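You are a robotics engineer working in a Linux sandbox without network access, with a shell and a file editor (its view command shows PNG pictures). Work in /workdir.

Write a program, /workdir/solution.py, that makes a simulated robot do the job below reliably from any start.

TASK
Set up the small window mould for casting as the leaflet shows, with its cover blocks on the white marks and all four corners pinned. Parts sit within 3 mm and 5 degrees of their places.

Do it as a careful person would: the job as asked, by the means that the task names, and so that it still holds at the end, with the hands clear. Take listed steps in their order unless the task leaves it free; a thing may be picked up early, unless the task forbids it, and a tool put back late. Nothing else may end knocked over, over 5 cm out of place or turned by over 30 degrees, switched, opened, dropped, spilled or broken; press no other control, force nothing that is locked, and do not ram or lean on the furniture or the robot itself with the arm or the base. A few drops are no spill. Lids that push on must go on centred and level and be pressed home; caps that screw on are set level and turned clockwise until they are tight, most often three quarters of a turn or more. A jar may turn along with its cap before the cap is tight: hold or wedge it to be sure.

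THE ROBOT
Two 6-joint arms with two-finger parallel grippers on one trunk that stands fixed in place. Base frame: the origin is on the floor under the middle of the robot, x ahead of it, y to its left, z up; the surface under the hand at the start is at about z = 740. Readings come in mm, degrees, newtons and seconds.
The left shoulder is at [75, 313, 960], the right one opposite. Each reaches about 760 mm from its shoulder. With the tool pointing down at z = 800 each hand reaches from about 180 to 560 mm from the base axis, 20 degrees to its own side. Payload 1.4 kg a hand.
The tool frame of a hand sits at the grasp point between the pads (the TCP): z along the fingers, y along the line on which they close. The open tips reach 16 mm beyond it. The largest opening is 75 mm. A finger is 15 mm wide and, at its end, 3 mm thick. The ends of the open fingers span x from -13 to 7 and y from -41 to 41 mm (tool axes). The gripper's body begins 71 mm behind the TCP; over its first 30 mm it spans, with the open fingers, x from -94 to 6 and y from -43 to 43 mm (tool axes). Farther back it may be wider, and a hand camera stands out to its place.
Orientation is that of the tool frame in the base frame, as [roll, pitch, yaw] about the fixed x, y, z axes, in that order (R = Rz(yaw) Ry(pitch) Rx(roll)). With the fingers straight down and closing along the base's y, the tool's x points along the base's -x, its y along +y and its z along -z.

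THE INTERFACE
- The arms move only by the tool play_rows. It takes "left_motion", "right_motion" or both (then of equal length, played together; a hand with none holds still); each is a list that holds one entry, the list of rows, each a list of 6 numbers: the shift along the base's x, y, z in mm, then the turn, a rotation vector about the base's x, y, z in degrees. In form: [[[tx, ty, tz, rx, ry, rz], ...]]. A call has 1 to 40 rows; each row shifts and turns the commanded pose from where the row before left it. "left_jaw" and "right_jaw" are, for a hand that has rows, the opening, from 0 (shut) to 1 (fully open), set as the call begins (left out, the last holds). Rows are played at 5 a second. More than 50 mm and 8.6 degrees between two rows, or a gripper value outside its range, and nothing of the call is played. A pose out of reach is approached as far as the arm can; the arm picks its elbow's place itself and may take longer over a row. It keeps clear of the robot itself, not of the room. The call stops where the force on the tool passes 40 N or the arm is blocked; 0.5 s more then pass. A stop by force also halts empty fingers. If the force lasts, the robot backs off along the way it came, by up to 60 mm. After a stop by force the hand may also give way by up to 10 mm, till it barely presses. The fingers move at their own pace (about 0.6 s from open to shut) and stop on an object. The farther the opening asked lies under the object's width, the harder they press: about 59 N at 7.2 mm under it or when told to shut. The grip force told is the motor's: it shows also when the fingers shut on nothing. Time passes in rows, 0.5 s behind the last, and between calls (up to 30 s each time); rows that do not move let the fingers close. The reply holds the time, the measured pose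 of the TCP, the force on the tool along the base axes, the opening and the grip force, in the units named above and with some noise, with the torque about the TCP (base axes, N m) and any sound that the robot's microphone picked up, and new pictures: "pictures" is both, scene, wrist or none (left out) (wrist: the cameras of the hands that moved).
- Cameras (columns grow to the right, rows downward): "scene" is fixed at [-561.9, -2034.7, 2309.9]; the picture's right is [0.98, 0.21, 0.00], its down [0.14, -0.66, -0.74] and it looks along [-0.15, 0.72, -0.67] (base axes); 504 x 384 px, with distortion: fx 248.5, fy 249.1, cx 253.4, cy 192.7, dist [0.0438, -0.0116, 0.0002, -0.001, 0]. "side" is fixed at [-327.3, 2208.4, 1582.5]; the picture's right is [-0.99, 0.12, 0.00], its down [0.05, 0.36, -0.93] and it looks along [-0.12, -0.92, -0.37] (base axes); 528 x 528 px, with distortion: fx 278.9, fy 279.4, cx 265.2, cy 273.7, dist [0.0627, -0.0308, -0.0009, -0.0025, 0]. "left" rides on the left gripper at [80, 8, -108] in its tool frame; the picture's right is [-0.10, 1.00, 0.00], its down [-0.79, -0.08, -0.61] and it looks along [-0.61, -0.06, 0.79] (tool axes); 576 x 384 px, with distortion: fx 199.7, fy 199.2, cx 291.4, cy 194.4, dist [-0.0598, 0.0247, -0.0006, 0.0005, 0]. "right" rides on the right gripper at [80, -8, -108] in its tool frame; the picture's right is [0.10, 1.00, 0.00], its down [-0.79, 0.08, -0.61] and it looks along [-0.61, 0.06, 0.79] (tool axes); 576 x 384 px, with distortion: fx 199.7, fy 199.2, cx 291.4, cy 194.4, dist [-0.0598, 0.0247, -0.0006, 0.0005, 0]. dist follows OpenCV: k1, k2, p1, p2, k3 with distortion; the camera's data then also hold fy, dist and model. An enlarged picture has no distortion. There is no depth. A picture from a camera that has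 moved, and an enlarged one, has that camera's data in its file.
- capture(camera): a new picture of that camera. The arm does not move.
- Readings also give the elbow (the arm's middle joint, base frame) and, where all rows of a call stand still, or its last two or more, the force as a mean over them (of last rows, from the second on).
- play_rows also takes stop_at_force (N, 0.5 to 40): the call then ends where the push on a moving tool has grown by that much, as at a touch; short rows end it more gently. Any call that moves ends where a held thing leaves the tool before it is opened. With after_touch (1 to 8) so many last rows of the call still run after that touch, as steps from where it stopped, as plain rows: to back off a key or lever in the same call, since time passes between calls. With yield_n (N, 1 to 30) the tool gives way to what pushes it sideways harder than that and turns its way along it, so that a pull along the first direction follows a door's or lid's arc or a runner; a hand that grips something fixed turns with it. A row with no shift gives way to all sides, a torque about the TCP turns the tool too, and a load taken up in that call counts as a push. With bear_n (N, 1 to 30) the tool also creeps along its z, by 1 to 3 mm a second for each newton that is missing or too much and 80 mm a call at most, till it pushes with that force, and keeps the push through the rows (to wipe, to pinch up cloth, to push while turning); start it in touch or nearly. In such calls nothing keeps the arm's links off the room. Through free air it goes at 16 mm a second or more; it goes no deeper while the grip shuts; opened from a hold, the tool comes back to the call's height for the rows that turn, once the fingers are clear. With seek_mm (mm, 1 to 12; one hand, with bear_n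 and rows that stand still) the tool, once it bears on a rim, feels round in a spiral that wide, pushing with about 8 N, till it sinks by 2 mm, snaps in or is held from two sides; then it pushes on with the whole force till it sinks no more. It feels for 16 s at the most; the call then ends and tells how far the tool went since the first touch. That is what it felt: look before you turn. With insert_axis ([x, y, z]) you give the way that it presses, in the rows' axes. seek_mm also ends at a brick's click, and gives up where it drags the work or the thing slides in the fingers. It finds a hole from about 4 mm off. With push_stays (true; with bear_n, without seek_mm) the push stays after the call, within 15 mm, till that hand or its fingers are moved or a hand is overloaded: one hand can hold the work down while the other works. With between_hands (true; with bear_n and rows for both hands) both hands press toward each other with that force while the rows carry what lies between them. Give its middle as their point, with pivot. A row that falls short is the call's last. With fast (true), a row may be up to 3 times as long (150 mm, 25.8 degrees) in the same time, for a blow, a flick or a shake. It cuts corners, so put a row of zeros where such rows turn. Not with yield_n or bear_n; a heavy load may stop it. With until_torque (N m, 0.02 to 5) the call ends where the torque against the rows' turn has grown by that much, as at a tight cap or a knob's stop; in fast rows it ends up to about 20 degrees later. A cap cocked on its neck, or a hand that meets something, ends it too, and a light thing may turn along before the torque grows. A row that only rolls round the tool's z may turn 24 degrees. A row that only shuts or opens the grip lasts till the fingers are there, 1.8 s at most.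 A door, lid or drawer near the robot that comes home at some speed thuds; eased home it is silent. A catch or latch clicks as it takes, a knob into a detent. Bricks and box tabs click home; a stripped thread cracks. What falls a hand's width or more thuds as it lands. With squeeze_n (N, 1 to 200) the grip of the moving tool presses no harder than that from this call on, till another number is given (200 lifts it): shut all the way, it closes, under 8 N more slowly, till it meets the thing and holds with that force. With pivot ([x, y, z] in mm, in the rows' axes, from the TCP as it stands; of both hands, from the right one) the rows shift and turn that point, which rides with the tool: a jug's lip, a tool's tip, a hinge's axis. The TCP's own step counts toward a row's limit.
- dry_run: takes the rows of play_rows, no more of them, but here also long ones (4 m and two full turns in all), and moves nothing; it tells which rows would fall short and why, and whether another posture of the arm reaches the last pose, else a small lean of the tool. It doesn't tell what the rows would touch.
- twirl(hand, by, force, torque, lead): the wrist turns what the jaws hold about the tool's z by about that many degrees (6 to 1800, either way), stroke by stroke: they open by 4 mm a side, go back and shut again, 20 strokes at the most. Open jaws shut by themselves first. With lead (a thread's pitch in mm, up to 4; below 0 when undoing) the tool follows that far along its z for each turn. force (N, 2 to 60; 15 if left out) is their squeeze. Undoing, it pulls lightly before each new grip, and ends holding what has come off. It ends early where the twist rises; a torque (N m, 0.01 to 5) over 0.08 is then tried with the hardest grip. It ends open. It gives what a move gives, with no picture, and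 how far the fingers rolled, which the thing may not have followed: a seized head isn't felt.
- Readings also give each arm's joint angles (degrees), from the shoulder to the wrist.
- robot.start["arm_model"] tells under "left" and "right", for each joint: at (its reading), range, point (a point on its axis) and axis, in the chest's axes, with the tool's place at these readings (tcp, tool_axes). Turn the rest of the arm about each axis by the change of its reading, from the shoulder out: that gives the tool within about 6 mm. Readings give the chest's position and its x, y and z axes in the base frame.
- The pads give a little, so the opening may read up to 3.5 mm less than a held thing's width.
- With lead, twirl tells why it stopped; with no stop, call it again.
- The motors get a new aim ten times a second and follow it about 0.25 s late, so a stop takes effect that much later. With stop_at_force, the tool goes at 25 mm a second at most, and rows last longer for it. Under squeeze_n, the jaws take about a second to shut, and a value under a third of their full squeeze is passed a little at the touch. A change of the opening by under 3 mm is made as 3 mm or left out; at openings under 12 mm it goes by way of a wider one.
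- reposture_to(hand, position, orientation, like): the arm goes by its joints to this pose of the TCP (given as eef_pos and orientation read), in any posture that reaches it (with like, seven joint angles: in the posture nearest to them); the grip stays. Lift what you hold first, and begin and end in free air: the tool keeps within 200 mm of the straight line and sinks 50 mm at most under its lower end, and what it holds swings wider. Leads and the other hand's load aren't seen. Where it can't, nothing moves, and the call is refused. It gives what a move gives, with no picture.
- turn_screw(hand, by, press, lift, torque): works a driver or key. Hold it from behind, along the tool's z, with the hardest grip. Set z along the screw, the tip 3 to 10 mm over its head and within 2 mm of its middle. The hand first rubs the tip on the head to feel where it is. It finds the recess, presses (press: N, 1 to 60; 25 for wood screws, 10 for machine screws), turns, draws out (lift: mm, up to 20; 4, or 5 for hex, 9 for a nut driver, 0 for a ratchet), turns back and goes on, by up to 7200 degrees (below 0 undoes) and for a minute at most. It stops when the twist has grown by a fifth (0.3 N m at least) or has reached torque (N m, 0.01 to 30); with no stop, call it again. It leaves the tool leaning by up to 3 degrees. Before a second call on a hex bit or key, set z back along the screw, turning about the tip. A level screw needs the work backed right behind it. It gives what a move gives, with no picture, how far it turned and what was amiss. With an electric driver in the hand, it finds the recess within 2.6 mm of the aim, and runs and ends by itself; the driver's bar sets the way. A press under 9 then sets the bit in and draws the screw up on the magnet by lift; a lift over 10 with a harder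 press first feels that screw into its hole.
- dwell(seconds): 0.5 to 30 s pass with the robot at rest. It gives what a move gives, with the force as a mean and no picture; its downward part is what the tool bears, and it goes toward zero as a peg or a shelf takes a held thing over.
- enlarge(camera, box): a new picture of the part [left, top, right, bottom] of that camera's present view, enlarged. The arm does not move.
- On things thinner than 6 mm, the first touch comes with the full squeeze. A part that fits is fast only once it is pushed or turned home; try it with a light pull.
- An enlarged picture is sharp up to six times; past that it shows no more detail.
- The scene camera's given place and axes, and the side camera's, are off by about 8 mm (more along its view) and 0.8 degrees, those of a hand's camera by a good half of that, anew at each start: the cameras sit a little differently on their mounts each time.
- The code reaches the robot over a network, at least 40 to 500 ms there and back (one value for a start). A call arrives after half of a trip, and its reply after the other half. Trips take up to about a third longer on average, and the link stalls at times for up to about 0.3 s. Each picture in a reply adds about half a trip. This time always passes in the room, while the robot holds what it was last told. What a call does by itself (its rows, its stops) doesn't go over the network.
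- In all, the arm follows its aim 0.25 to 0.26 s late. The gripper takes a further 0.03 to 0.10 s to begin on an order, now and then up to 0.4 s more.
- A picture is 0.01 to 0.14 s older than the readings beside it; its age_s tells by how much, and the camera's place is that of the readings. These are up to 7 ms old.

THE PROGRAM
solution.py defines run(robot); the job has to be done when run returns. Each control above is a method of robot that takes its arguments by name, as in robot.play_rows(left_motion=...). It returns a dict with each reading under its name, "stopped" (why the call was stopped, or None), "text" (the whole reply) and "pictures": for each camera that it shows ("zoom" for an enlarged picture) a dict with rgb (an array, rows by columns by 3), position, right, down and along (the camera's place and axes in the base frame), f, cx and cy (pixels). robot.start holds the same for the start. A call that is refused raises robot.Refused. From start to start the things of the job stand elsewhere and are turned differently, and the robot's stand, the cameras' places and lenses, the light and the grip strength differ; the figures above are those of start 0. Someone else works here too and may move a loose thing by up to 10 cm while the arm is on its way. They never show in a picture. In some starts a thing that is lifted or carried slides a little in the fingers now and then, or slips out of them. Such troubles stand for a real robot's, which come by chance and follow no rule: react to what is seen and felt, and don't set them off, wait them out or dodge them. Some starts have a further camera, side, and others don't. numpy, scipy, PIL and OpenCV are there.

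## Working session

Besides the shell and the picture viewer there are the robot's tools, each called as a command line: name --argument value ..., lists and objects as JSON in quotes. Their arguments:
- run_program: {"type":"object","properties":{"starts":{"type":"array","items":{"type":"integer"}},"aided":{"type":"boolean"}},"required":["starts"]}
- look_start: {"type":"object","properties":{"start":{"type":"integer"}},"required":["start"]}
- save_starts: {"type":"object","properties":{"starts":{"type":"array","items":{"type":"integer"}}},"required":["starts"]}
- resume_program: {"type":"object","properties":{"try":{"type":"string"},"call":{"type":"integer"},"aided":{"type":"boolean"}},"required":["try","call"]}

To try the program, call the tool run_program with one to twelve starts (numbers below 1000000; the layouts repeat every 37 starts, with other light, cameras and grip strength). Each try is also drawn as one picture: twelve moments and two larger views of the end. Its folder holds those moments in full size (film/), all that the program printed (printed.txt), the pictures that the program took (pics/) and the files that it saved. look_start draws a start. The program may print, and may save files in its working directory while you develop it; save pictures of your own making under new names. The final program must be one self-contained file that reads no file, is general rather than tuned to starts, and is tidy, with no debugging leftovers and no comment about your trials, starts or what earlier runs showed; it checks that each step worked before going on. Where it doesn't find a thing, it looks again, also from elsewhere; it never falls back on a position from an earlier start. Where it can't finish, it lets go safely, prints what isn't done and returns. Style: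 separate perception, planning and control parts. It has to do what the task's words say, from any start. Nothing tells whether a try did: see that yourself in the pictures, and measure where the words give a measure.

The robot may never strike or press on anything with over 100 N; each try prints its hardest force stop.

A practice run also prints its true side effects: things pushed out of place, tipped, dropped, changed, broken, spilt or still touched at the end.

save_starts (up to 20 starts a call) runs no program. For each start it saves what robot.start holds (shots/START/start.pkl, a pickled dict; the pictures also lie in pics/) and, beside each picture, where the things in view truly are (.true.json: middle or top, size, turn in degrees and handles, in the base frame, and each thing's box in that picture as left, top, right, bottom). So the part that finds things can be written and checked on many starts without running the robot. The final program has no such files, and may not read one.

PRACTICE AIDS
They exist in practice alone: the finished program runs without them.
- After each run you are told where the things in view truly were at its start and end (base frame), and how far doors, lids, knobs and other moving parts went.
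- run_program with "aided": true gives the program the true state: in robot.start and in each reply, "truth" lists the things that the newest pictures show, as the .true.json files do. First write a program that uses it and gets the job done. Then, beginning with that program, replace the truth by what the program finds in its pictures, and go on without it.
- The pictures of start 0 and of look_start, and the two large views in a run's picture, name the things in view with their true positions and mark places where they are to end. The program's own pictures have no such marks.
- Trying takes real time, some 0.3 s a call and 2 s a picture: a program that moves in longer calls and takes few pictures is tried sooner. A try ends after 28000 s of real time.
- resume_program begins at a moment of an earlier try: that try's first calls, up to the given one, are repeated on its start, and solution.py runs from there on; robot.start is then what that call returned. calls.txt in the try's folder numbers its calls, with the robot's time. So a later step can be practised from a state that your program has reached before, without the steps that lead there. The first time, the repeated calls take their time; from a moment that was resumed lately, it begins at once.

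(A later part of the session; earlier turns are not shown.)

```bash
cd /workdir && cat src/l_job.py
```

```text
# ============================================================================ the job: moving the parts

def is_slanting(tool):
    """Whether the hand's camera looks so flatly along the bench that it can't tell how far away a thing is."""
    return tool[2, 2] * 0.8 - tool[2, 0] * 0.6 > -0.4


class Worker(Scout):
    """Carries out Moves, and measures by sight before, during and after each."""

    def __init__(self, robot):
        super().__init__(robot)
        self.move = None

    def inspect(self, hand, thing):
        """Looks closely at a thing; at both ends of a long one, to learn where it lies along its length and which way round."""
        self.take_turn(hand)
        kind = thing.kind
        for _ in range(3):
            before, axes = thing.centre, rot('z', yaw_of(thing.pose))
            cov = spread_of((15 if kind.shape.endless else 3, 3, 0.3, 0.3, 0.3, 6 if kind.small else 2), axes)
            cov = self.sight(self.look_at(hand, thing), thing, cov, None if kind.small else rival_poses(thing, (0, -12, 12, -25, 25)))
            if doubt(cov) < 4 and norm(thing.centre - before) < 8:
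                return

    def widest_jaw(self, hand, thing, tool, width):
        """The widest useful opening with which the fingers come to and go from this pose."""
        room, near = self.room(hand, thing), np.array([tool @ shift(z=-lead) for lead in (0, LEAD / 2, LEAD)])
        gaps = {jaw: room.gaps(near, hand_balls(jaw)).min() for jaw in width + JAW_PLAY + np.array([0, 4, 9])}
        return max(jaw for jaw, gap in gaps.items() if gap > min(gaps[width + JAW_PLAY], 5) - 0.5)

    def approach(self, move, ready):
        """Takes the hand to the pose `ready`, measures the thing from there and returns the tool's pose on it."""
        hand, thing = move.hand, move.thing
        self.go(hand, hand.joints(hand.within_reach(ready)))
        hand.settle(ready, tries=1)
        shot = self.look(hand, thing.features if thing.kind.small else ())
        if thing.kind.small:
            cov = spread_of((0.8 if is_slanting(ready) else 3, 3, 0.3, 0.3, 0.3, 8), turn_towards(thing.centre - shot.camera[:3, 3]))
        else:
            cov = spread_of((1, 3, 0.3, 0.3, 0.3, 1), rot('z', yaw_of(thing.pose)))
        self.sight(shot, thing, cov)
        hand.believe(shot.camera)
        return thing.pose @ move.grasp.tool

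    def take_hold(self, move):
        """Closes the fingers on the thing. Returns the tool's pose."""
        hand, thing, grasp = move.hand, move.thing, move.grasp
        jaw = self.widest_jaw(hand, thing, move.start @ grasp.tool, grasp.width)
        hand.set_jaw(jaw)
        tool = self.approach(move, move.start @ grasp.tool @ shift(z=-LEAD))
        hand.settle(tool @ shift(z=-0.7 * LEAD), tolerance=1.5, tries=2)
        hand.glide(way(tool @ shift(z=-0.7 * LEAD), tool))
        bias = hand.bias
        if thing.kind.small and norm(step(hand.tool, tool)[:3]) > 1.3 and norm(hand.settle(tool, 1.1, 3)[:3]) > 1.5:
            hand.set_jaw(grasp.width + 3.5)
            hand.glide(tool[None])
        hand.bias = bias
        if not hand.close_on(thing, grasp):
            self.let_go(hand, jaw)
            raise Missing(thing)
        return tool

    def pick(self, move):
        hand, tool = move.hand, self.take_hold(move)
        if self.other(hand).held:
            return self.take_over(hand, tool)
        lift = np.array([tool] * 3 + list(way(tool, shift(z=entry_of(move.thing) + HOVER) @ tool)))
        hand.glide(lift, hand.weight * np.maximum(1 - np.arange(1, len(lift) + 1) / 4, 0), rest=4)

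    def drag(self, move):
        """Slides a thing over the bench, which bears its weight, and lets go once the arm no longer pulls."""
        hand, tool = move.hand, self.take_hold(move)
        try:
            end = move.stroke.motion @ tool
            hand.glide(way(tool, end, pace=3), hand.weight, rest=5)
            lag = step(hand.tools(hand.q, hand.weight), end)[:3] * (1, 1, 0)
            hand.glide(way(end, moved(end, lag.clip(-15, 15))), hand.weight, rest=5)
            hand.glide(hand.tools(hand.q, hand.weight)[None], hand.weight, rest=5)
        finally:
            pose = hand.tools(hand.q, hand.weight) @ hand.grip
            self.let_go(hand, hand.opening + 2 * JAW_PLAY)
            move.thing.pose = flat(*pose[:2, 3], TABLE, yaw_of(pose))
        self.identify(move.thing)

    def rake(self, move):
        """Sets the held rod's end down behind a small thing and draws that along the bench."""
        hand, pushed, before = move.hand, move.stroke.pushed, move.stroke.pushed.centre
        tools = way_along(move, hand.grip)
        self.arrive(hand, tools[0])
        shot = self.look(hand, pushed.features)
        with contextlib.suppress(Missing):
            self.sight(shot, pushed, spread_of((0.8, 3, 0.3, 0.3, 0.3, 8), turn_towards(before - shot.camera[:3, 3])))
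            hand.believe(shot.camera)
        tools = moved(tools, (pushed.centre - before) * (1, 1, 0))
        hand.settle(tools[0], tolerance=1.5, tries=2)
        hand.glide(way(*tools, pace=3), rest=4)
        pushed.pose = move.stroke.motion @ pushed.pose

    def take_over(self, hand, tool):
        """Shifts the weight of what both hands hold to this one, and takes the other away."""
        giver = self.other(hand)
        last, shares = giver.tool, np.linspace(0, hand.weight, 5)
        hand.glide(np.array([tool] * 5), shares[::-1], rest=3)
        giver.glide(np.array([last] * 5), shares, rest=3)
        self.let_go(giver, giver.opening + 2 * JAW_PLAY)
        self.park(giver)

    def sight_held(self, shot, hand, cov, starts=None):
        """Measures what the hand holds, which may have slid or turned between the pads. Returns None if that fails."""
        thing = hand.held
        with contextlib.suppress(Missing):
            return self.sight(shot, thing, cov, starts, least=0.75)
        with contextlib.suppress(Missing):
            return self.sight(shot, thing, 2 * cov, slipped_poses(thing, hand.tool) if thing.kind.small else starts, least=0.58)

    def size_up(self, hand, slack):
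        """Measures how the held thing sits in the fingers, with the other camera too if the hand's own is not enough.

        slack scales how far it may have slid.
        """
        thing, other = hand.held, self.other(hand)
        shot = self.look(hand, thing.features if thing.kind.small else ())
        if thing.kind.shape.endless:
            return
        A, camera_cov, shot.cov = adjoint(shift(*-thing.centre) @ shot.camera), shot.cov, np.zeros((6, 6))
        prior = slack ** 2 * spread_of((1.3, 0.6, 1.6, 1, 2, 1) if thing.kind.small else (4, 1, 3, 1.5, 4, 1.5), hand.tool[:3, :3])
        own = self.sight_held(shot, hand, prior)
        cov = (prior if own is None else own) + A @ camera_cov @ A.T
        if doubt(cov) > 0.9 + 0.5 * thing.kind.small or slack > 1.5 or norm(step(hand.tool @ hand.grip, thing.pose)) > 6:
            hand.grip = inv(hand.tool) @ thing.pose
            shot, cov = self.look_at(other, thing, cov, (300, 430), 70), 1.5 * cov + spread_of([0.5 * slack] * 6)
            others = self.sight_held(shot, hand, cov, rival_poses(thing, (0, -8, 8), turned=False))
            self.park(other)
            if others is None and own is None:
                raise Trouble(f'a {thing.kind.name} sits wrongly in the fingers')
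        hand.grip = inv(hand.tool) @ thing.pose

    def arrive(self, hand, pose):
        self.go(hand, hand.joints(hand.within_reach(pose)))
        if norm(hand.settle(pose, tolerance=1.5, tries=2)[:3]) > 16:
            hand.adrift = True
            raise Trouble(f'something holds up the {hand.side} hand')

    def lookout(self, hand, hover):
        """A tool pose, if possible `hover` itself, from which nothing hides a small held thing from the hand's camera."""
        back, kind = -hover[:3, 2], hand.held.kind
        poses = np.array([hover] + [moved(hover, unit(heading) * length) for length in (20, 40, 65) for heading in (Z, Z + back, back)])
        free = hand.reaches(poses, 3) & (self.room(hand).gaps(poses, self.balls(hand)) > 8)
        for pose in [hover, *poses[free]] if kind.small else ():
            eye, points = carry(pose, hand.model.seat[:3, 3]), carry(pose @ hand.grip, kind.outline)
            if not any(t.kind.shape.hides(carry(inv(t.pose), eye), carry(inv(t.pose), points), 3).any()
                       for t in self.things if t is not hand.held):
                return pose
        return hover

    def tools_for(self, hand, poses):
        """The tool poses that take the held thing through these poses, ending higher if the fingers would touch down first."""
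        tools, room, balls = poses @ inv(hand.grip), self.room(hand), hand_balls(hand.opening)
        for rise in np.arange(0, 15 if hand.held.kind is PIN else 5):
            ends = np.array([tools[0], shift(z=rise) @ tools[-1]])
            if room.gaps(ends, balls).min() > -0.5 and hand.reaches(ends).all():
                return np.array([*tools[:-1], ends[1]])
        raise Trouble(f'a {hand.held.kind.name} has slid too far in the fingers')

    def put(self, move):
        """Sets the held thing down. A part that has to be pressed home is let go only once it is seated."""
        hand, thing, kind = move.hand, move.thing, move.thing.kind
        poses, press = way_in(move, self.things), kind.press if move.goal is not None else min(kind.press, 1)
        for attempt in range(4):
            hover = lookout = poses[0] @ inv(hand.grip)
            if move.goal is not None:
                lookout = self.lookout(hand, hover)
                self.arrive(hand, lookout)
                self.size_up(hand, 1 + 0.6 * attempt)
            tools = poses @ inv(hand.grip) if move.goal is None else self.tools_for(hand, poses)
            if move.goal is None or lookout is not hover:
                self.arrive(hand, tools[0])
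                self.look(hand)
            hand.settle(tools[0], tries=3)
            seated = self.thread(hand, tools[-1], poses[-1]) if kind is PIN and move.goal is not None else self.lower(hand, tools, press)
            if seated or move.goal is None or (attempt and not press):
                break
            hand.glide(way(hand.tool, tools[0]), rest=4)
        else:
            raise Trouble(f'a {kind.name} does not go into its place')
        thing.pose = poses[-1]
        self.let_go(hand, self.widest_jaw(hand, thing, tools[-1], move.grasp.width))

    def thread(self, hand, last, seated):
        """Dips the point of a held pin lightly into its hole and, if it went in, presses it on to the tool pose `last`.

        Tells whether the pin is then about as deep as its pose `seated`.
        """
        above, dipped = (shift(z=PIN.entry + height) @ seated @ inv(hand.grip) for height in (5, -12))
        hand.settle(above, tolerance=0.8, tries=3)
        hand.glide(way(above, dipped, pace=1.5), rest=7)
        if hand.tool[2, 3] > dipped[2, 3] + 7:
            return False
        with contextlib.suppress(Trouble):
            for press in (PIN.press, 2.2 * PIN.press):
                if self.lower(hand, np.array([hand.tool, last]), press) or hand.tool[2, 3] < last[2, 3] + 2.2:
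                    return True
        return hand.tool[2, 3] < last[2, 3] + 7

    def lower(self, hand, tools, press):
        """Takes the held thing down through the tool poses. Tells whether it got there."""
        if not press:
            hand.glide(way(*tools[:-1], shift(z=1) @ tools[-1]), rest=3)
            bias = hand.bias
            seated = hand.settle(shift(z=1) @ tools[-1], tries=4)[2] > -2.5
            hand.bias = hand.bias if seated else bias
            return seated
        hand.glide(way(*tools, pace=2), rest=6)
        hand.glide(np.array([tools[-1]] * 6), np.linspace(0, hand.weight + press, 6))
        seated = hand.tools(hand.q, hand.weight + press)[2, 3] < tools[-1][2, 3] + 2.5
        hand.glide(np.array([tools[-1]] * 4), np.linspace(hand.weight + press, hand.weight * seated, 4), rest=3)
        return seated

    def leeway(self, hand, poses):
        """For each pose, how far the hand's controller is from halting it before the trunk; very negative out of reach."""
        gaps, reached = np.full(len(poses), -99.0), hand.reaches(poses)
        gaps[reached] = body_gaps(hand.side, hand.joints(poses)[reached], hand_balls(hand.opening), 10)
        return gaps

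    def let_go(self, hand, jaw):
        hand.held = None
        hand.set_jaw(jaw)
        tool, back = hand.tool, -hand.tool[:3, 2]
        ways = [way(tool, moved(tool, LEAD * heading), pace=3.5) for heading in (back, unit(Z + back), Z)]
        poses = max(ways, key=lambda poses: min(self.leeway(hand, poses[-1:])[0], 0))
        hand.glide(poses, rest=4, dither=np.linspace(0.3, 1.2, len(poses)))

    def check(self, hand, thing, rise, close_by=False):
        """Measures a thing where it should rest; it may stand higher by about `rise`."""
        cov = spread_of((2.5, 2.5, rise, 0.7, 0.7, 5) if thing.kind.small else (2.5, 2.5, rise, rise / 2, rise / 2, 0.7))
        if thing.kind.small and close_by:
            with contextlib.suppress(Missing):
                cov = self.sight(self.look(hand, thing.features), thing, cov, least=0.7)
        for _ in range(2):
            if doubt(cov) > 0.9:
                cov = self.sight(self.look_at(hand, thing, cov), thing, cov, least=0.6 if thing.kind.small else 0.45)

    def carry_out(self, move):
        thing = move.thing
        self.take_turn(move.hand)
        thing.pose, thing.goal, self.move = move.start, None, move
        if move.stroke and not move.stroke.pushed:
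            return self.drag(move)
        self.pick(move)
        if move.stroke:
            return self.rake(move)
        if move.onward:
            self.go(move.hand, move.hand.joints(move.end @ inv(move.hand.grip)))
            move.hand.settle(move.end @ inv(move.hand.grip), tolerance=1.5, tries=3)
            self.size_up(move.hand, 1)
            move = move.onward
            self.pick(move._replace(start=thing.pose))
            self.move = move._replace(start=move.end)
        self.put(move)
        if move.grasp.rough:
            self.identify(thing)
        else:
            self.check(move.hand, thing, 1.5 if move.entry and not thing.kind.shape.endless else 0.3, close_by=True)


class Job(Worker):
    """Builds up the mould in the leaflet's order, and sets right what goes wrong on the way."""

    MOST_SETBACKS = 18

    def __init__(self, robot):
        super().__init__(robot)
        self.planner, self.lost, self.doubtful = Planner(self), [], []
        self.setbacks = collections.Counter()

    def due_kind(self):
        return next((kind for kind in STEPS if self.open_goals(kind)), None)

    def lose(self, thing):
        if thing in self.things and not any(hand.held is thing for hand in self.hands):
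            self.things.remove(thing)
            self.lost.append(thing)
            self.phantoms.append(thing)

    def doubt_around(self, place, reach):
        """Notes the loosely seated parts that something at this place may have shifted."""
        self.doubtful += [t for t in self.things if t.goal is not None and not t.kind.press and t not in self.doubtful
                          and norm(carry(t.pose, t.kind.outline)[:, :2] - place[:2], axis=1).min() < reach]

    def judge(self, thing, goal, strict):
        """Books the thing as in its place if it is near enough, else as bound for it."""
        distance, angle = thing.misfit(goal)
        good = distance < (2.0 if strict else 2.7) and angle < (3.0 if strict else 4.2)
        if thing.kind is PIN:
            good = distance < 5 and angle < 8 and thing.pose[2, 3] < goal[2, 3] + (2.5 if strict else 3.5)
        thing.goal, thing.bound_for = goal if good else None, goal
        return good

    def back_off(self, hand):
        """Takes a hand that was stopped a little way into the open, and takes up its position anew."""
        balls, tool, room = self.balls(hand), hand.tool, self.room(hand)
        ways = [way(tool, shift(*25 * heading) @ tool) for heading in (Z, -tool[:3, 2], unit(Z + X), unit(Z - X), unit(Z + Y), unit(Z - Y), X)]
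        luck = self.rng.uniform(0, 1 + 4 * hand.halts, len(ways))
        merits = [np.minimum(room.gaps(poses, balls, cap=10), self.leeway(hand, poses)).mean() for poses in ways] + luck
        hand.halts += 1
        hand.glide(ways[np.argmax(merits)], rest=3, dither=0)
        hand.resync()

    def free_hands(self):
        """Brings both hands, empty, into free air. What a hand still holds is set down, best where it came from."""
        for hand in self.hands:
            if hand.held and not hand.still_holds():
                thing, hand.held = hand.held, None
                self.lose(thing)
                self.doubt_around(thing.centre, thing.kind.radius + 60)
            if hand.adrift:
                self.doubt_around(hand.tool[:3, 3], 60)
                self.back_off(hand)
        for hand in sorted((hand for hand in self.hands if hand.held), key=lambda hand: hand is self.move.hand):
            if self.other(hand).held:
                self.let_go(hand, hand.opening + 2 * JAW_PLAY)
                continue
            self.take_turn(hand)
            origin, self.move = self.move.start, self.move._replace(start=None)
            move = self.planner.retreat(hand, self.move.grasp.width, origin)
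            if move is None:
                raise Trouble(f'there is no place for the {hand.held.kind.name} in the {hand.side} hand')
            self.put(move)
            self.identify(move.thing)

    def book_finds(self):
        """Books the loose parts of the due kind that turn out to be in an open place."""
        kind = self.due_kind()
        for thing in (thing for thing in self.all_of(kind) if thing.goal is None):
            goal = min(self.open_goals(kind), key=lambda goal: thing.misfit(goal)[0])
            if thing.misfit(goal)[0] < 5 and thing.bound_for is None:
                self.judge(thing, goal, strict=True)

    def recheck(self, thing):
        """Looks at a placed part again. It counts as shifted or missing only if both hands' cameras say so."""
        goal, booked, (near, far) = thing.goal, thing.pose, self.nearest_hands(thing.centre)
        self.take_turn(near)
        with contextlib.suppress(Missing):
            self.check(near, thing, 0.3)
            if self.judge(thing, goal, strict=False):
                return
        self.take_turn(far)
        cov = spread_of((2.5, 2.5, 0.3, 0.3, 0.3, 3 if thing.kind.small else 0.7))
        shot = self.look_at(far, thing, cov)
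        if shot is None:
            self.take_turn(near)
            shot = self.look_at(near, thing, cov)
        self.sight(shot, thing, cov, [thing.pose, booked], least=0.55)
        self.judge(thing, goal, strict=False)

    def review(self):
        """Looks for what is lost, and again at what may have shifted."""
        while self.lost:
            last = self.lost.pop()
            self.things = [thing for thing in self.things if thing is not last]
            self.search_near(last)
            self.book_finds()
        while self.doubtful:
            thing = self.doubtful.pop()
            if thing.goal is not None and thing in self.things:
                self.recheck(thing)

    def advance(self, kind):
        """Makes one move towards filling the goals of this kind."""
        loose = [thing for thing in self.all_of(kind) if thing.goal is None]
        if not loose:
            self.setbacks[kind] += 3
            if not self.recover(self.survey({}, True), kind):
                self.phantoms.clear()
            return self.book_finds()
        move = self.planner.next_move(kind)
        if move and (not move.thing.kind.small or is_slanting(move.start @ move.grasp.tool)):
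            if move.stroke and move.stroke.pushed:
                self.identify(move.stroke.pushed)
            self.inspect(move.hand, move.thing)
            move = self.planner.next_move(kind, move.thing)
        if move is None:
            self.setbacks[kind] += 2
            for thing in loose:
                self.lose(thing)
            raise Trouble(f'no {kind.name} can be taken to its place')
        if move.stroke:
            self.setbacks[kind] += 0.25
            self.planner.unrakable.clear()
            self.lost += [move.stroke.pushed] * bool(move.stroke.pushed)
        self.carry_out(move)
        if move.goal is not None and not self.judge(move.thing, move.goal, strict=self.setbacks[kind] < 2):
            raise Trouble(f'a {kind.name} is off its place')
        if move.thing.kind is ROD and not move.stroke:
            self.doubt_around(move.thing.centre, 100)

    def work(self):
        """Goes on until all is done or one step has had too many setbacks."""
        for _ in range(120):
            try:
                self.free_hands()
                self.review()
                self.move = None
                if self.due_kind() is None:
                    return
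                self.advance(self.due_kind())
            except Trouble as trouble:
                print(trouble)
                self.setbacks[self.due_kind()] += 1
                if isinstance(trouble, Missing):
                    self.lose(trouble.thing)
                if self.move:
                    self.planner.shunned.append(self.move)
            if self.setbacks[self.due_kind()] > self.MOST_SETBACKS:
                return

    def leave(self):
        """Lets go of what is still held, as low as it can be put, and takes the hands clear."""
        with contextlib.suppress(Trouble):
            self.free_hands()
        for hand in self.hands:
            with contextlib.suppress(Trouble):
                if hand.held:
                    self.lower(hand, np.array([hand.tool, shift(z=TABLE - carry(hand.held.pose, hand.held.kind.outline)[:, 2].min()) @ hand.tool]), 1)
                    self.let_go(hand, hand.opening + 2 * JAW_PLAY)
        for hand in self.hands:
            with contextlib.suppress(Trouble):
                self.park(hand)


def finish(job):
    job.work()
    job.leave()
    for kind in STEPS:
        if job.open_goals(kind):
            print(f'Not done: {len(job.open_goals(kind))} of {len(kind.goals)} x {kind.name}')


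def run(robot):
    job = Job(robot)
    try:
        job.start_up()
    except Trouble as trouble:
        print(f'Not done: nothing is set up, as {trouble}')
        job.leave()
    else:
        finish(job)
```

```bash
cd /workdir && cat src/g_chart.py; cat dev/lib.py dev/hooks.py
```

```text
# ============================================================================ perception: finding things on the bench

BENCH = np.array([(x, y, TABLE) for x in range(-200, 461, 30) for y in range(-630, 631, 30) if x <= 400 or 240 <= y <= 510], float)
OFF_MOULD = (np.abs(BENCH[:, 0]) > 160) | (np.abs(BENCH[:, 1]) > 195)
MOULD_FEATURES = np.array([(x, y, 0.0) for x in (-110, 0, 110) for y in (-130, 0, 130)])


def view_worth(cameras, points, screens):
    """How well each camera shows each point: 1 if near, from above and clear of the hand.

    screens are (shape, pose, margin) of what else may be in the way.
    """
    rays = points - cameras[:, None, :3, 3]
    local, distance = rays @ cameras[:, :3, :3], norm(rays, axis=2)
    x, y = np.moveaxis(local[..., :2] / np.maximum(local[..., 2:], 1), 2, 0)
    shown = (np.abs(x) < 1.35) & (y > -0.92) & (y < np.minimum(-0.18 + 1.1 * np.abs(x), 0.33))
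    for shape, pose, margin in screens:
        local = carry(inv(pose), points)
        for row, eye in zip(shown, carry(inv(pose), cameras[:, :3, 3])):
            row[row] = ~shape.hides(eye, local[row], margin)
    return shown * np.clip((560 - distance) / 200, 0, 1) * np.clip((-rays[..., 2] / distance - 0.45) / 0.3, 0, 1)


def wood_tones(shot, things):
    """The tones of the bench's top in this shot, where it is not overexposed; None if the shot shows little of it."""
    cells = BENCH[OFF_MOULD][shot.shows(BENCH[OFF_MOULD], things)]
    if len(cells) < 60:
        return None
    u, v = shot.views[0].project(carry(inv(shot.camera), cells)).round().astype(int).T
    peaks = shot.views[0].image[v, u].max(1)
    return np.median(shot.tones[v, u][peaks <= max(np.percentile(peaks, 25), 250)], axis=0)


def look_up(grid, low, cell, places):
    cells = np.clip((places - low) / cell, 0, np.array(grid.shape) - 1).astype(int)
    return grid[cells[..., 0], cells[..., 1]]


class Chart:
    """Part of the bench from above, as several shots show it. Rows run along x, columns along y."""

    CELL, COARSE = 2.5, 8

    def __init__(self, shots, things, low=(-240, -660), high=(520, 660)):
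        self.shots, self.things, self.trunk, self.low, self.layers = shots, list(things), things[0], np.array(low, float), {}
        self.size = np.ceil((np.array(high) - low) / self.CELL / self.COARSE).astype(int)

    def bareness(self):
        """A function that tells which (x, y) places show the bench's bare wood."""
        return functools.partial(look_up, self.layer(None, TABLE) > 0.3, self.low, self.CELL)

    def unobscured(self, eye, colour, z):
        """1 at the cells of this height that no known thing hides from the eye, nor backs with its own colour."""
        clear = np.ones(self.size * self.COARSE, np.float32)
        for thing in (thing for thing in self.things if thing.kind.colour):
            for solid in (carry(thing.pose, solid) for solid in thing.kind.painted.solids):
                if thing.kind.colour is not colour:
                    solid = np.c_[solid[:, :2], np.maximum(solid[:, 2], z)] if solid[:, 2].max() > z + 4 else solid[:0]
                if len(solid) and solid[:, 2].max() < eye[2] - 40:
                    shadow = eye[:2] + (solid - eye)[:, :2] * (z - eye[2]) / (solid - eye)[:, 2:]
                    cv2.fillConvexPoly(clear, cv2.convexHull(((shadow - self.low) / self.CELL)[:, ::-1].astype(np.int32)), 0)
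        return clear

    def layer(self, colour, z):
        """At each cell of this height, the share of the views in which it has the colour."""
        if (colour, z) not in self.layers:
            grid = self.low + (np.indices(self.size).reshape(2, -1).T + 0.5) * self.CELL * self.COARSE
            points, size = np.c_[grid, np.full(len(grid), z)], tuple(self.size[::-1] * self.COARSE)
            total, weights = 0.0, 0.002
            for shot in self.shots:
                rays, view = points - shot.camera[:3, 3], shot.views[0]
                local, distance = rays @ shot.camera[:3, :3], norm(rays, axis=1)
                weight = np.clip((650 - distance) / 300, 0, 1) ** 2 * np.clip(-3 * rays[:, 2] / distance - 1, 0, 1)
                weight *= local[:, 2] > 0.42 * distance
                back = inv(self.trunk.pose)
                weight *= ~self.trunk.kind.shape.hides(carry(back, shot.camera[:3, 3]), carry(back, points), 12)
                if weight.any():
                    pixels = cv2.resize(view.project(local).reshape(*self.size, 2).astype(np.float32), size)
                    seen = cv2.remap(np.dstack([shot.tint(colour), shot.unmasked]), pixels, None, cv2.INTER_LINEAR)
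                    weight = cv2.resize(weight.reshape(self.size).astype(np.float32), size) * seen[..., 1] ** 2
                    weight *= self.unobscured(shot.camera[:3, 3], colour, z)
                    total, weights = total + weight * seen[..., 0], weights + weight
            self.layers[colour, z] = (total / weights + np.zeros(size[::-1])).astype(np.float32)
        return self.layers[colour, z]

    def guesses(self, kind, rest, count):
        """The likeliest (score, pose) of a thing that rests so, from its colour inside its footprint and not around."""
        corners = carry(rest, kind.painted.corners)
        low, high = corners.min(0), corners.max(0)
        levels = [(low[2] + high[2]) / 2] if high[2] - low[2] < 21 else [low[2] + 1.5, high[2] - 1.5]
        pool = 1 if kind.small or len(levels) == 1 else 2
        middle, reach = (low + high) / 2 * (1, 1, 0), int((norm(high[:2] - low[:2]) / 2 + 15) / self.CELL / pool)
        flat_grid = (np.indices((2 * reach + 1,) * 2).reshape(2, -1).T - reach) * self.CELL * pool + middle[:2]
        stencils = []
        for z in levels:
            distance = kind.painted.distance(carry(inv(rest), np.c_[flat_grid, np.full(len(flat_grid), z)]))
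            inside, around = distance < 1.2 * pool - 0.4, (distance > 4) & (distance < 10)
            stencil = (inside / inside.sum() - 0.7 * around / around.sum()).reshape(2 * reach + 1, -1)
            layer = cv2.resize(self.layer(kind.colour, round(z, 1)), None, fx=1 / pool, fy=1 / pool, interpolation=cv2.INTER_AREA)
            stencils.append((layer, stencil.astype(np.float32)))
        period = 360 if len(kind.symmetries) == 1 else 180
        yaws = np.linspace(0, period, max(int(period * reach / 100), 1) if kind.painted is kind.shape else 1, endpoint=False)
        best, best_yaw = np.zeros_like(stencils[0][0]), np.zeros_like(stencils[0][0])
        for yaw in yaws:
            turn = cv2.getRotationMatrix2D((reach, reach), yaw, 1)
            score = np.mean([cv2.filter2D(layer, -1, cv2.warpAffine(stencil, turn, stencil.shape), borderType=cv2.BORDER_CONSTANT)
                             for layer, stencil in stencils], axis=0)
            best_yaw[score > best], best = yaw, np.maximum(best, score)
        labels, number = ndimage.label((best == ndimage.maximum_filter(best, 7)) & (best > 0.15), np.ones((3, 3)))
        peaks = np.rint(ndimage.center_of_mass(best, labels, np.arange(number) + 1)).astype(int)
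        peaks = sorted(peaks, key=lambda cell: -best[tuple(cell)])[:count]
        return [(best[tuple(cell)], flat(*self.low + (cell + 0.5) * self.CELL * pool, 0, best_yaw[tuple(cell)]) @ shift(*-middle) @ rest)
                for cell in peaks]


def leaflet_poses(is_bare, width=420, widest=(330, -260)):
    """The poses of two boxes that together fill the room of the leaflet's stand, which lies between bare wood.

    Its pale foot may pass for wood, so each of its sides is also reckoned from the other one.
    """
    edges = []
    for end in widest:
        places = np.stack(np.meshgrid(np.arange(405, 440, 5), np.linspace(np.sign(end) * 90, end, 49)), -1)
        edges.append(places[np.argmax(np.cumsum(0.5 - is_bare(places).mean(1))), 0, 1])
    left, right = np.clip([max(edges[0], edges[1] + width), min(edges[1], edges[0] - width)], *widest[::-1])
    return shift(y=left - 150), shift(y=right + 150)


def distances_between(thing, other):
    """How far the points along each thing's edges are from the other thing; negative if inside."""
    if norm(thing.centre - other.centre) > thing.kind.radius + other.kind.radius + 30:
        return np.array([30.0])
    return np.concatenate([b.kind.shape.distance(carry(inv(b.pose) @ a.pose, a.kind.outline)) for a, b in ((thing, other), (other, thing))])


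def is_possible(thing, things, strict=True):
    """Whether the thing can be where it seems to be, beside the things that are known."""
    x, y, _ = thing.centre
    if not (-215 < x < 505 and abs(y) < 655):
        return False
    if is_standing_pin(thing):
        holders = [(t.centre, 45) for t in things if t.kind is PIN_BLOCK] + [(goal[:3, 3], 7) for goal in PIN.goals]
        if not any(norm((place - thing.centre)[:2]) < reach for place, reach in holders):
            return False
        things = [other for other in things if other.kind is PIN]
    for other in (other for other in things if other.kind is not TRUNK):
        apart = distances_between(thing, other)
        if other.kind is thing.kind and (norm(other.centre - thing.centre) < 9 or np.mean(apart < 2) > 0.35):
            return False
        if apart.min() < (-1.2 if strict and other.kind in (*WALLS, ROD) else -3.5):
            return False
    return True


def ground_map(things):
    """A function that tells the height of the highest known surface at (x, y) places."""
    low, cell, heights = np.array([-260, -700]), 2.0, np.full((400, 700), TABLE, np.float32)
    solids = [carry(t.pose, solid) for t in things if t.kind not in (TRUNK, SAMPLE, LEAFLET) for solid in t.kind.shape.solids]
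    for solid in sorted(solids, key=lambda solid: solid[:, 2].max()):
        outline = cv2.convexHull(((solid[:, :2] - low) / cell)[:, ::-1].astype(np.int32))
        cv2.fillConvexPoly(heights, outline, float(solid[:, 2].max()))
    return functools.partial(look_up, heights, low, cell)


def come_to_rest(thing, ground, leeway, slopes=(0,)):
    """Lays the thing on what is under it, at one of the slopes. Tells whether that was within `leeway` of its height."""
    points, centre = carry(thing.pose, thing.kind.painted.points[::3]), thing.centre
    heights, arms = ground(points[:, :2]), (points - centre)[:, :2]
    near = heights < points[:, 2].min() + leeway + np.max(slopes) * norm(arms, axis=1)
    tilts = np.array(list(itertools.product(slopes, slopes)))
    rises = (np.where(near, heights, TABLE) - points[:, 2] - tilts @ arms.T).max(1)
    best = np.argmin(rises + 10 * norm(tilts, axis=1))
    about_y, about_x = np.degrees(np.arctan(tilts[best])) * (-1, 1)
    thing.pose = nudged(thing.pose, centre, (0, 0, rises[best], about_x, about_y, 0))
    return abs(rises[best]) < leeway


def bed_down(thing, cov, ground):
    """Corrects the pose of a small thing, whose covariance is cov, if it seems to lie flat on what is under it."""
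    kind, centre = thing.kind, thing.centre
    ups = (np.array(kind.lies)[:, None] @ kind.symmetries)[..., 2, :3].reshape(-1, 3) @ thing.pose[:3, :3].T
    tilt = np.degrees(np.cross(ups[np.argmax(ups[:, 2])], Z))
    level = Thing(kind, nudged(thing.pose, centre, np.r_[0, 0, 0, tilt]))
    if norm(tilt) < 13 and come_to_rest(level, ground, 7):
        thing.pose = shift(*cov[:2, 2] / cov[2, 2] * (level.centre - centre)[2]) @ level.pose


def best_shots(shots, thing, things, count=3):
    points = carry(thing.pose, thing.kind.outline[::3])
    worth = [shot.shows(points, things, thing).mean() / max(norm(thing.centre - shot.camera[:3, 3]), 200) ** 2
             if shot.shows(points).any() else 0 for shot in shots]
    return [shots[i] for i in np.argsort(worth)[::-1][:count] if worth[i] > 0.25 * max(worth)]


def laid_out(chart, kind, things):
    """Guessed (score, thing) of a kind, lying tidily on the bench or in its holder."""
    ground, guesses = ground_map(things), []
    holder_known = any(t.kind is (PIN_BLOCK if kind is PIN else RACK) for t in things)
    for rest in kind.stored if kind.shape.endless else kind.rests[:1] + kind.stored:
        for score, pose in chart.guesses(kind, shift(z=TABLE) @ rest, 40):
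            held_up = rest is kind.rests[0] or not holder_known or come_to_rest(Thing(kind, pose), ground, 6)
            if held_up and (np.abs(carry(pose, kind.centre)[:2]) > PLATE).any():
                guesses.append((score, Thing(kind, pose)))
    return guesses


def strewn(chart, kind, things):
    """Guessed (score, thing) of a kind, lying anyhow and on anything."""
    ground, guesses = ground_map(things), []
    slopes = (0,) if kind.small else np.linspace(-0.3, 0.3, 31)
    for rest in kind.lies[:1] if kind.small else kind.lies:
        alike = []
        for level in TABLE + np.arange(0, 61 if kind.small or kind.shape.endless else 41, 10):
            for score, pose in chart.guesses(kind, shift(z=level) @ rest, 12):
                thing = Thing(kind, pose)
                if come_to_rest(thing, ground, 8, slopes):
                    alike.append((score, thing))
        for score, thing in sorted(alike, key=lambda guess: -guess[0]):
            if not any(np.less(thing.misfit(other.pose), (9, 180 if kind.small else 8)).all() for _, other in guesses):
                guesses.append((score, thing))
    return guesses


def loose_spread(thing):
    """The covariance of a pose that has been guessed for a thing lying anyhow."""
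    return spread_of((2.5, 2.5, 2.5, 4, 4, 10) if thing.kind.small else (5, 5, 3, 6, 2, 1.5), rot('z', yaw_of(thing.pose)))


def toppled_poses(wall, ray, ground):
    """The poses in which a wall could have come to rest, with its centre on or beside the same line of sight."""
    kind, yaw, poses = wall.kind, yaw_of(wall.pose), [wall.pose]
    for aside, turn, roll in itertools.product((0, 16, -16), (0, 180), range(-105, 106, 15)):
        seen = wall.centre + rot('z', yaw) @ Y * aside
        trial = Thing(kind, flat(*seen, yaw + turn) @ frame(rot('x', roll)) @ shift(*-kind.centre))
        for _ in range(2):
            come_to_rest(trial, ground, 60, np.linspace(-0.14, 0.14, 15))
            trial.pose = shift(*(seen + ray * (trial.centre - seen)[2] / ray[2] - trial.centre)) @ trial.pose
        if not any(np.less(trial.misfit(pose), (4, 5)).all() for pose in poses):
            poses.append(trial.pose)
    return poses


def fit_toppled(shots, wall, things, ground):
    """Lays a fallen wall on the edges in the shots: first across its length, then along it. Tells whether it fits."""
    ray, cov, tried = np.mean([unit(wall.centre - shot.camera[:3, 3]) for shot in shots], axis=0), loose_spread(wall), []
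    for start in toppled_poses(wall, ray, ground):
        fit = fit_thing(shots, Thing(wall.kind, start), [t for t in things if t is not wall], cov, True)
        tried.append((fit.support, nudged(start, carry(start, wall.kind.centre), fit.x)))
    best = [pose for _, pose in sorted(tried, key=lambda entry: -entry[0])[:5]]
    guess, starts = wall.pose, [pose @ shift(slide) for pose in best for slide in (0, -11, 11, -22, 22, -35, 35)]
< truncated lines 253-335 >
...s(d).max().round(2))
    sg=np.sqrt(np.diag(inv(H)))
    print(', '.join(f'{k}={P[k]:.2f}'+(f'(±{s:.2f})' if s>.1 else '') for k,s in zip(names,sg)))
    return P
def survey(s):
    D=pickle.load(open(f'runs/010_start{s}/data.pkl','rb'))
    for d in D:
        for p in d['pics']: p['rgb']=cv2.imdecode(p['rgb'],1)
    return D
SURVEYED=[0,1,3,5,8,10,12,15,16,20,30,34]
def loadrun(f):
    D=pickle.load(open(f,'rb'))
    for d in D:
        for p in d['pics']: p['rgb']=cv2.imdecode(p['rgb'],1)
    return D

def corners_of(S,O=(),bores=()): return np.vstack(list(S)+list(O)+[ring(x,y,z,r) for _,x,y,*e,r in bores for z in e])
def loaddata(f):
    D=pickle.load(open(f+'/data.pkl','rb'))
    for d in D['shots']:
        for p in d['pics']: p['rgb']=cv2.imdecode(p['rgb'],1)
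    return D
def reshot(d,camera=None):
    return Shot(d['pics'],d.get('camera',d['camera0']) if camera is None else camera,d.get('cov',d['cov0']),d['seat'],d['opening'])
def triangulate(rays):
    A=sum(np.eye(3)-np.outer(d,d) for o,d in rays); b=sum((np.eye(3)-np.outer(d,d))@o for o,d in rays); return np.linalg.solve(A,b)
def truth_of(D):
    out={}
    for d in D['shots']:
        for t in d['truth'] or []: out[t['name'],tuple(np.round(t['centre'][:2]))]=t
    return list(out.values())
NAMES={'cover block':BLOCK,'ribbed rod':ROD,'short grille bar':BAR,'core frame':FRAME,'long mould wall':LONG_WALL,'short mould wall':SHORT_WALL,'corner pin':PIN,'bar rest':RACK,'pin block':PIN_BLOCK}
def models_of(D):
    out={}
    for h,m in D['models'].items(): out[h]=ArmModel(h,np.eye(4)); out[h].__dict__.update(m); 'offset' in m or [out[h].refit() for _ in range(3)]
    return out
def true_things(D):
    T=truth_of(D); b=[t for t in T if t['name']=='mould pallet']; out=[]
    if b: W=inv(flat(*b[0]['centre'][:2],745,b[0]['yaw']+90))
    else:
        p=np.mean([inv(m.stand)[:2,3] for m in models_of(D).values()],0); W=inv(flat(*(np.round((p-(20,0))/50)*50+(30,0)),745))
    for t in T:
        k=NAMES.get(t['name'])
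        if k is None: continue
        x,y,z=t['centre']; a=t['yaw']
        if k is PIN: P=flat(x,y,z,a+270)@frame(rot('y',90))@shift(0,0,-23) if t['tilt']>45 else flat(x,y,z-23,a)
        elif k in(ROD,BAR): P=flat(x,y,z,a)
        elif k is RACK: P=flat(x,y,740,a+90)
        else: P=flat(x,y,740,a)@shift(0,{LONG_WALL:-13.5,SHORT_WALL:-13}.get(k,0),0)
        out.append(Thing(k,W@P))
    return W,out
RUNS={0:'runs/022_start0',**{s:f'runs/023_start{s}' for s in range(2,13)}}
def shots_of(D):
    Ms=models_of(D); out=[]
    for d in D['shots']:
        sh=reshot(d,d['camera'] if d.get('fixed') else Ms[d['side']].camera(d['q'])); sh.n=d['n']; sh.side=d['side']
        if not d.get('fixed'): sh.cov=Ms[d['side']].camera_spread(d['q'])
        out.append(sh)
    return out

BENCH_BACK = Kind('back of the bench', Shape([box(388, 700, -175, 350, TABLE, 270), box(335, 700, -620, -280, TABLE, 46)], spacing=50))
KINDS={k.name:k for k in STEPS+(RACK,PIN_BLOCK,MOULD,TRUNK,BENCH_BACK,SAMPLE,LEAFLET)}
def load2(f):
    D=pickle.load(open(f+'/data.pkl','rb')); return {d['n']:d for d in D['shots']},D
def shot2(d):
    pics=[dict(p,rgb=cv2.imdecode(p['rgb'],1)[:,:,::-1]) for p in d['pics']]
    sh=Shot(pics,d.get('camera',d['camera0']),d.get('cov',d['cov0']),d['seat'],d['opening']); sh.n=d['n']
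    if 'hands' in d: sh.hands=[(s,p,m) for s,(p,m) in zip([PALM,FINGERS[1],FINGERS[-1]]*2,d['hands'])]
    things=[Thing(KINDS[n],P) for n,P,g in d['things']]
    for t,(n,P,g) in zip(things,d['things']): t.goal=P if g else None
    return sh,things
def show_measure(d,k=-1,which='after'):
    sh,things=shot2(d); ims=[]
    if not d['measures']: return [v.rgb for v in sh.views]
    m=d['measures'][k]; t=things[m['index']]; t.pose=m[which]; sh.camera=m['camera2' if which=='after' else 'camera']
    S=sh.sights(t.kind.shape,lambda x:inv(sh.camera)@t.pose,sh.blockers(things,t),gap=3)
    for v in sh.views:
        im=overlay(v,S,np.zeros(7)).copy(); im=cv2.resize(im,(576,384)); cv2.putText(im,str(d['n']),(5,20),0,.7,(255,255,0),2); ims.append(im)
    return ims
def show_all(d,k=0,scale=1):
    sh,things=shot2(d); v=sh.views[k]
    S=[s for t in things if t.kind not in(TRUNK,BENCH_BACK,SAMPLE,LEAFLET) for s in sh.sights(t.kind.shape,lambda x,t=t:inv(sh.camera)@t.pose,sh.blockers(things,t),gap=3)]
    return overlay(v,S,np.zeros(7),scale).copy()
def load_state(run,n):
    src=open(_root+'/dev/hooks.py').read(); env=dict(globals(),JOB=[None],WORLD=[None])
    exec(src[src.index('def thaw'):src.index("@hook(Job,'review')")],env)
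    return env['thaw'](pickle.load(open(f'{_root}/runs/{run}/'+(f'state{n:04d}.pkl' if n else 'last.pkl'),'rb')),None)

import pickle,contextlib,time,traceback,sys
cv2.setNumThreads(1); np.set_printoptions(precision=1,suppress=True,linewidth=200)
WALL=collections.Counter(); DATA=[]; JOB=[None]; SPY=[None]; WORLD=[None]
TN={'cover block':'cover block','ribbed rod':'ribbed rod','grille bar':'short grille bar','core frame':'core frame','long wall':'long mould wall','short wall':'short mould wall','corner pin':'corner pin','bar rest':'bar rest','pin block':'pin block'}
def pack(p): return {k:(cv2.imencode('.jpg',np.ascontiguousarray(v[:,:,::-1]),[1,97])[1] if k=='rgb' else v) for k,v in p.items()}
class Spy:
    def __init__(s,r): s.r=r; s.start=r.start; s.Refused=r.Refused; s.n=0; s.t=0; s.pics=[]; s.truth=r.start.get('truth'); s.world(s.truth)
    def world(s,truth):
        for t in truth or []:
            if t['name']=='mould pallet' and WORLD[0] is None: WORLD[0]=inv(flat(*t['centre'][:2],745,wrap(t['yaw']+90,180)))
    def __getattr__(s,name):
        def call(**k):
            w=time.time(); out=getattr(s.r,name)(**k); key=name+'P'*bool(k.get('pictures')); WALL[key]+=time.time()-w; WALL['n'+key]+=1; s.n+=1; s.t=out.get('t',s.t)
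            if out.get('stopped'): print('STOP',s.n,out['stopped'])
            for l in out['text'].split('\n'):
                if 'out of reach' in l or 'short by' in l: print('SHORTROW',s.n,l[:400],[(h,out[h+'_eef_pos'],out[h+'_joint angles']) for h in SIDES if l.startswith(h)])
            snd=[l for l in out['text'].split('\n') if 'sound' in l.lower() or 'heard' in l.lower()]
            if snd: print('SOUND',s.n,snd)
            if k.get('pictures'): s.pics=[]; s.truth=out.get('truth'); s.world(s.truth)
            s.pics+=list((out.get('pictures') or {}).values()); s.last=out
            return out
        return call
def terr(thing):
    T=[t for t in SPY[0].truth or [] if t['name']==TN.get(thing.kind.name)]
    if not T or WORLD[0] is None: return ''
    c=carry(thing.pose,(thing.kind.shape.corners.min(0)+thing.kind.shape.corners.max(0))/2)
    t=min(T,key=lambda t:norm(carry(WORLD[0],t['centre'])-c)); return f" err{c-carry(WORLD[0],t['centre'])} yaw{wrap(yaw_of(thing.pose)-t['yaw']-yaw_of(WORLD[0]),180):.0f} tilt{t['tilt']}"
def state(): return [(t.kind.name,t.pose,t.goal is not None) for t in JOB[0].things]
def hook(owner,name):
    def deco(f):
        old=getattr(owner,name) if owner else globals()[name]
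        new=lambda *a,**k: f(old,*a,**k)
        setattr(owner,name,new) if owner else globals().__setitem__(name,new)
    return deco
@hook(Hand,'shoot')
def _(old,self,focus=()):
    shot=old(self,focus); shot.n=self.robot.n
    shot.rec=dict(n=self.robot.n,side=self.side,q=self.q,opening=self.opening,pics=[pack(p) for p in self.robot.pics],truth=self.robot.truth,camera0=shot.camera,cov0=shot.cov,seat=self.model.seat,
                  held=self.held and (self.held.kind.name,self.grip),things=state(),measures=[])
    DATA.append(shot.rec); return shot
CALLS=[]
@hook(Hand,'_read')
def _(old,self,reply):
    out=old(self,reply)
    if hasattr(self,'aim'): CALLS.append(dict(n=self.robot.n,side=self.side,by=[f.name for f in traceback.extract_stack(limit=9) if f.name not in('_','<lambda>')],q=self.q,aim=backward(self.side,self.aim),bias=self.bias,load=self.load(self.q),tool=self.tool,force=reply[self.side+'_wrist_force'],opening=self.opening))
    return out
ROUTES=[]
@hook(Hand,'travel')
def _(old,self,qs,gaps,rest=3): ROUTES.append(dict(n=self.robot.n,side=self.side,tools=self.tools(qs).astype(np.float32),gaps=gaps,held=self.held and self.held.kind.name)); return old(self,qs,gaps,rest)
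@hook(Scout,'__init__')
def _(old,self,robot): JOB[0]=self; old(self,robot)
@hook(Scout,'look')
def _(old,self,hand,focus=()):
    shot=old(self,hand,focus); shot.rec.update(camera=shot.camera,cov=shot.cov,fixed=shot.fixed,hands=[(p,m) for _,p,m in shot.hands],things=state())
    if self.floor<0: print(f'    look {shot.n} {hand.side[0]} '+(f"fix{untwist(inv(shot.rec['camera0'])@shot.camera)}" if shot.fixed else 'free'))
    return shot
@hook(None,'measure')
def _(old,shot,thing,things,cov,starts=None):
    before,c0=thing.pose,thing.centre; cam=shot.camera; scov=shot.cov; fit,cov2=old(shot,thing,things,cov,starts)
    shot.rec['measures'].append(dict(index=things.index(thing),before=before,after=thing.pose,cov=cov,starts=starts,camera=cam,camera2=shot.camera,scov=scov))
    print(f'      measure n{fit.count} sup{fit.support:.2f} sc{fit.score:.0f} d{np.r_[thing.centre-c0,step(before,thing.pose)[3:]]} sig{np.sqrt(np.diag(cov2))[:3]} cam{carry(shot.camera@inv(cam),c0)-c0}'+terr(thing)); return fit,cov2
@hook(Hand,'settle')
def _(old,self,*a,**k):
    n=self.robot.n; miss=old(self,*a,**k); print(f'    settle {self.robot.n} x{self.robot.n-n} {miss}'); return miss
@hook(None,'find_things')
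def _(old,chart,kind,things,count,fallen=False,phantoms=()):
    F=old(chart,kind,things,count,fallen,phantoms)
    print(f'  stock {kind.name}',[(*t.centre[:2].round(),*np.round(t.dev,2)) for t in F].__repr__().replace('np.float64','').replace('np.float32',''),'FALLEN' if fallen else '' if len(F)>=count else 'SHORT'); return F
@hook(Scout,'identify')
def _(old,self,thing):
    try: old(self,thing)
    except Missing: print(f'  IDENT {SPY[0].n} no {thing.kind.name} at {thing.centre.round()}'); raise
    print(f'  IDENT {SPY[0].n} {thing.kind.name} at {thing.centre.round()} z-axis {thing.pose[:3,2]}'+terr(thing))
@hook(Worker,'carry_out')
def _(old,self,m):
    f=lambda P:f"{carry(P,m.thing.kind.centre)[:2].round()} lean{180-lean_of(P@m.grasp.tool):.0f}"
    print(f'MOVE {SPY[0].n} {m.thing.kind.name} {m.hand.side} risk{m.risk:.1f} {f(m.start)} -> {f(m.end)} '+('goal' if m.goal is not None else 'handover' if m.onward else 'stage' if not m.stroke else f"RAKE {m.stroke.pushed.kind.name} {m.stroke.pushed.centre[:2].round()} by {m.stroke.motion[:2,3].round()}" if m.stroke.pushed else f"DRAG to {carry(m.stroke.motion,m.thing.centre)[:2].round()} turn {yaw_of(m.stroke.motion):.0f}")+f' grip{carry(inv(m.grasp.tool),m.thing.kind.centre)} askew{int(m.grasp.rough)}'); old(self,m)
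    m=m.onward or m
    if m.stroke: return
    print(f'  CHECK {SPY[0].n} off {m.thing.centre-carry(m.end,m.thing.kind.centre)}',np.array(m.thing.misfit(m.end)))
@hook(Worker,'pick')
def _(old,self,m): old(self,m); print(f'  picked {SPY[0].n} opening {m.hand.opening}')
@hook(Worker,'lower')
def _(old,self,hand,tools,press):
    ok=old(self,hand,tools,press); print(f'  lower {SPY[0].n} {ok} {step(tools[-1],hand.tools(hand.q,hand.weight if press else 0))}'); return ok
@hook(Job,'judge')
def _(old,self,thing,goal,strict):
    ok=old(self,thing,goal,strict)
    if not ok and not self.move or self.move and self.move.thing is not thing: print(f'REVIEW {SPY[0].n} {thing.kind.name} {ok} {thing.centre-carry(goal,thing.kind.centre)}',np.array(thing.misfit(goal)))
    return ok
BENCH_BACK = Kind('back of the bench', Shape([box(388, 700, -175, 350, TABLE, 270), box(335, 700, -620, -280, TABLE, 46)], spacing=50))
KINDS={k.name:k for k in STEPS+(RACK,PIN_BLOCK,MOULD,TRUNK,BENCH_BACK,SAMPLE,LEAFLET)}
def freeze(J):
    gi=lambda t,g:None if g is None else [x is g for x in t.kind.goals].index(True)
    return dict(n=SPY[0].n,world=WORLD[0],things=[(t.kind.name,t.pose,gi(t,t.goal),gi(t,t.bound_for)) for t in J.things],bare=J.is_bare and J.is_bare.args,
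        lost=[(t.kind.name,t.pose) for t in J.lost],doubtful=[J.things.index(t) for t in J.doubtful if t in J.things],
        hands=[{**{k:v for k,v in h.__dict__.items() if k not in('robot','model','held')},'model':dict(h.model.__dict__,sightings=list(h.model.sightings)),'held':h.held and J.things.index(h.held)} for h in J.hands],
        rest={k:v for k,v in J.__dict__.items() if k in('rng','floor')})
def thaw(S,robot):
    J=Job.__new__(Job); J.__dict__.update(S['rest']); JOB[0]=J; WORLD[0]=S['world']; J.things=[]; J.hands=[]; J.robot=robot
    for n,P,g,*b in S['things']:
        t=Thing(KINDS[n],P); t.goal,t.bound_for=(None if x is None else t.kind.goals[x] for x in (g,(b or [None])[0])); J.things.append(t)
    J.trunk,J.mould=J.things[:2]; J.is_bare=S['bare'] and functools.partial(look_up,*S['bare'])
    J.planner,J.move,J.setbacks,J.phantoms=Planner(J),None,collections.Counter(),[]; J.lost=[Thing(KINDS[n],P) for n,P in S.get('lost',[])]; J.doubtful=[J.things[i] for i in S.get('doubtful',[])]
    for d in S['hands']:
        h=Hand.__new__(Hand); h.halts=0; h.__dict__.update(d); h.robot=robot; h.model=ArmModel.__new__(ArmModel); h.model.__dict__.update(d['model']); h.model.offset=d['model'].get('offset',np.zeros(3)); 'offset' in d['model'] or [h.model.refit() for _ in range(3)]; h.held=d['held'] and J.things[d['held']]; J.hands.append(h)
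    return J
@hook(Job,'review')
def _(old,self):
    pickle.dump(freeze(self),open(f'state{SPY[0].n:04d}.pkl','wb')); print(f'STATE {SPY[0].n} cpu {time.process_time():.0f}')
    if sum(self.setbacks.values())>DEV_SETBACKS or SPY[0].n>DEV_CALLS: raise RuntimeError('dev limit')
    return old(self)
@hook(Job,'free_hands')
def _(old,self):
    if any(h.held or h.adrift for h in self.hands): print('RECOVER',SPY[0].n,[(h.held and h.held.kind.name,h.adrift,h.opening) for h in self.hands])
    old(self)
DEV_SETBACKS=12; DEV_CALLS=1900
_run=run; PROFILE=False
def run(robot):
    import cProfile; prof=cProfile.Profile(time.process_time) if PROFILE else cProfile.Profile(); PROFILE and prof.enable()
    t0=time.process_time(); spy=SPY[0]=Spy(robot)
    with open('log.txt','w',buffering=1) as f, contextlib.redirect_stdout(f):
        try: (globals().get('experiment') or _run)(spy)
        except Exception as e: print('EXC',repr(e),[f'{x.name}:{x.lineno}' for x in traceback.extract_tb(e.__traceback__) if x.name not in('_','<lambda>')])
        finally:
            J=JOB[0]; print('calls',spy.n,'t',spy.t,'cpu',round(time.process_time()-t0),'placed',sum(t.goal is not None for t in J.things))
            prof.disable(); prof.dump_stats('prof.out'); print('wall',{k:round(v) for k,v in WALL.items()})
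            pickle.dump(freeze(J),open('last.pkl','wb'))
            pickle.dump(dict(shots=DATA,calls=CALLS,routes=ROUTES,models={h.side:h.model.__dict__ for h in J.hands},things=state(),world=WORLD[0]),open('data.pkl','wb'))
    print(''.join(open('log.txt').readlines()[-3:]))
```

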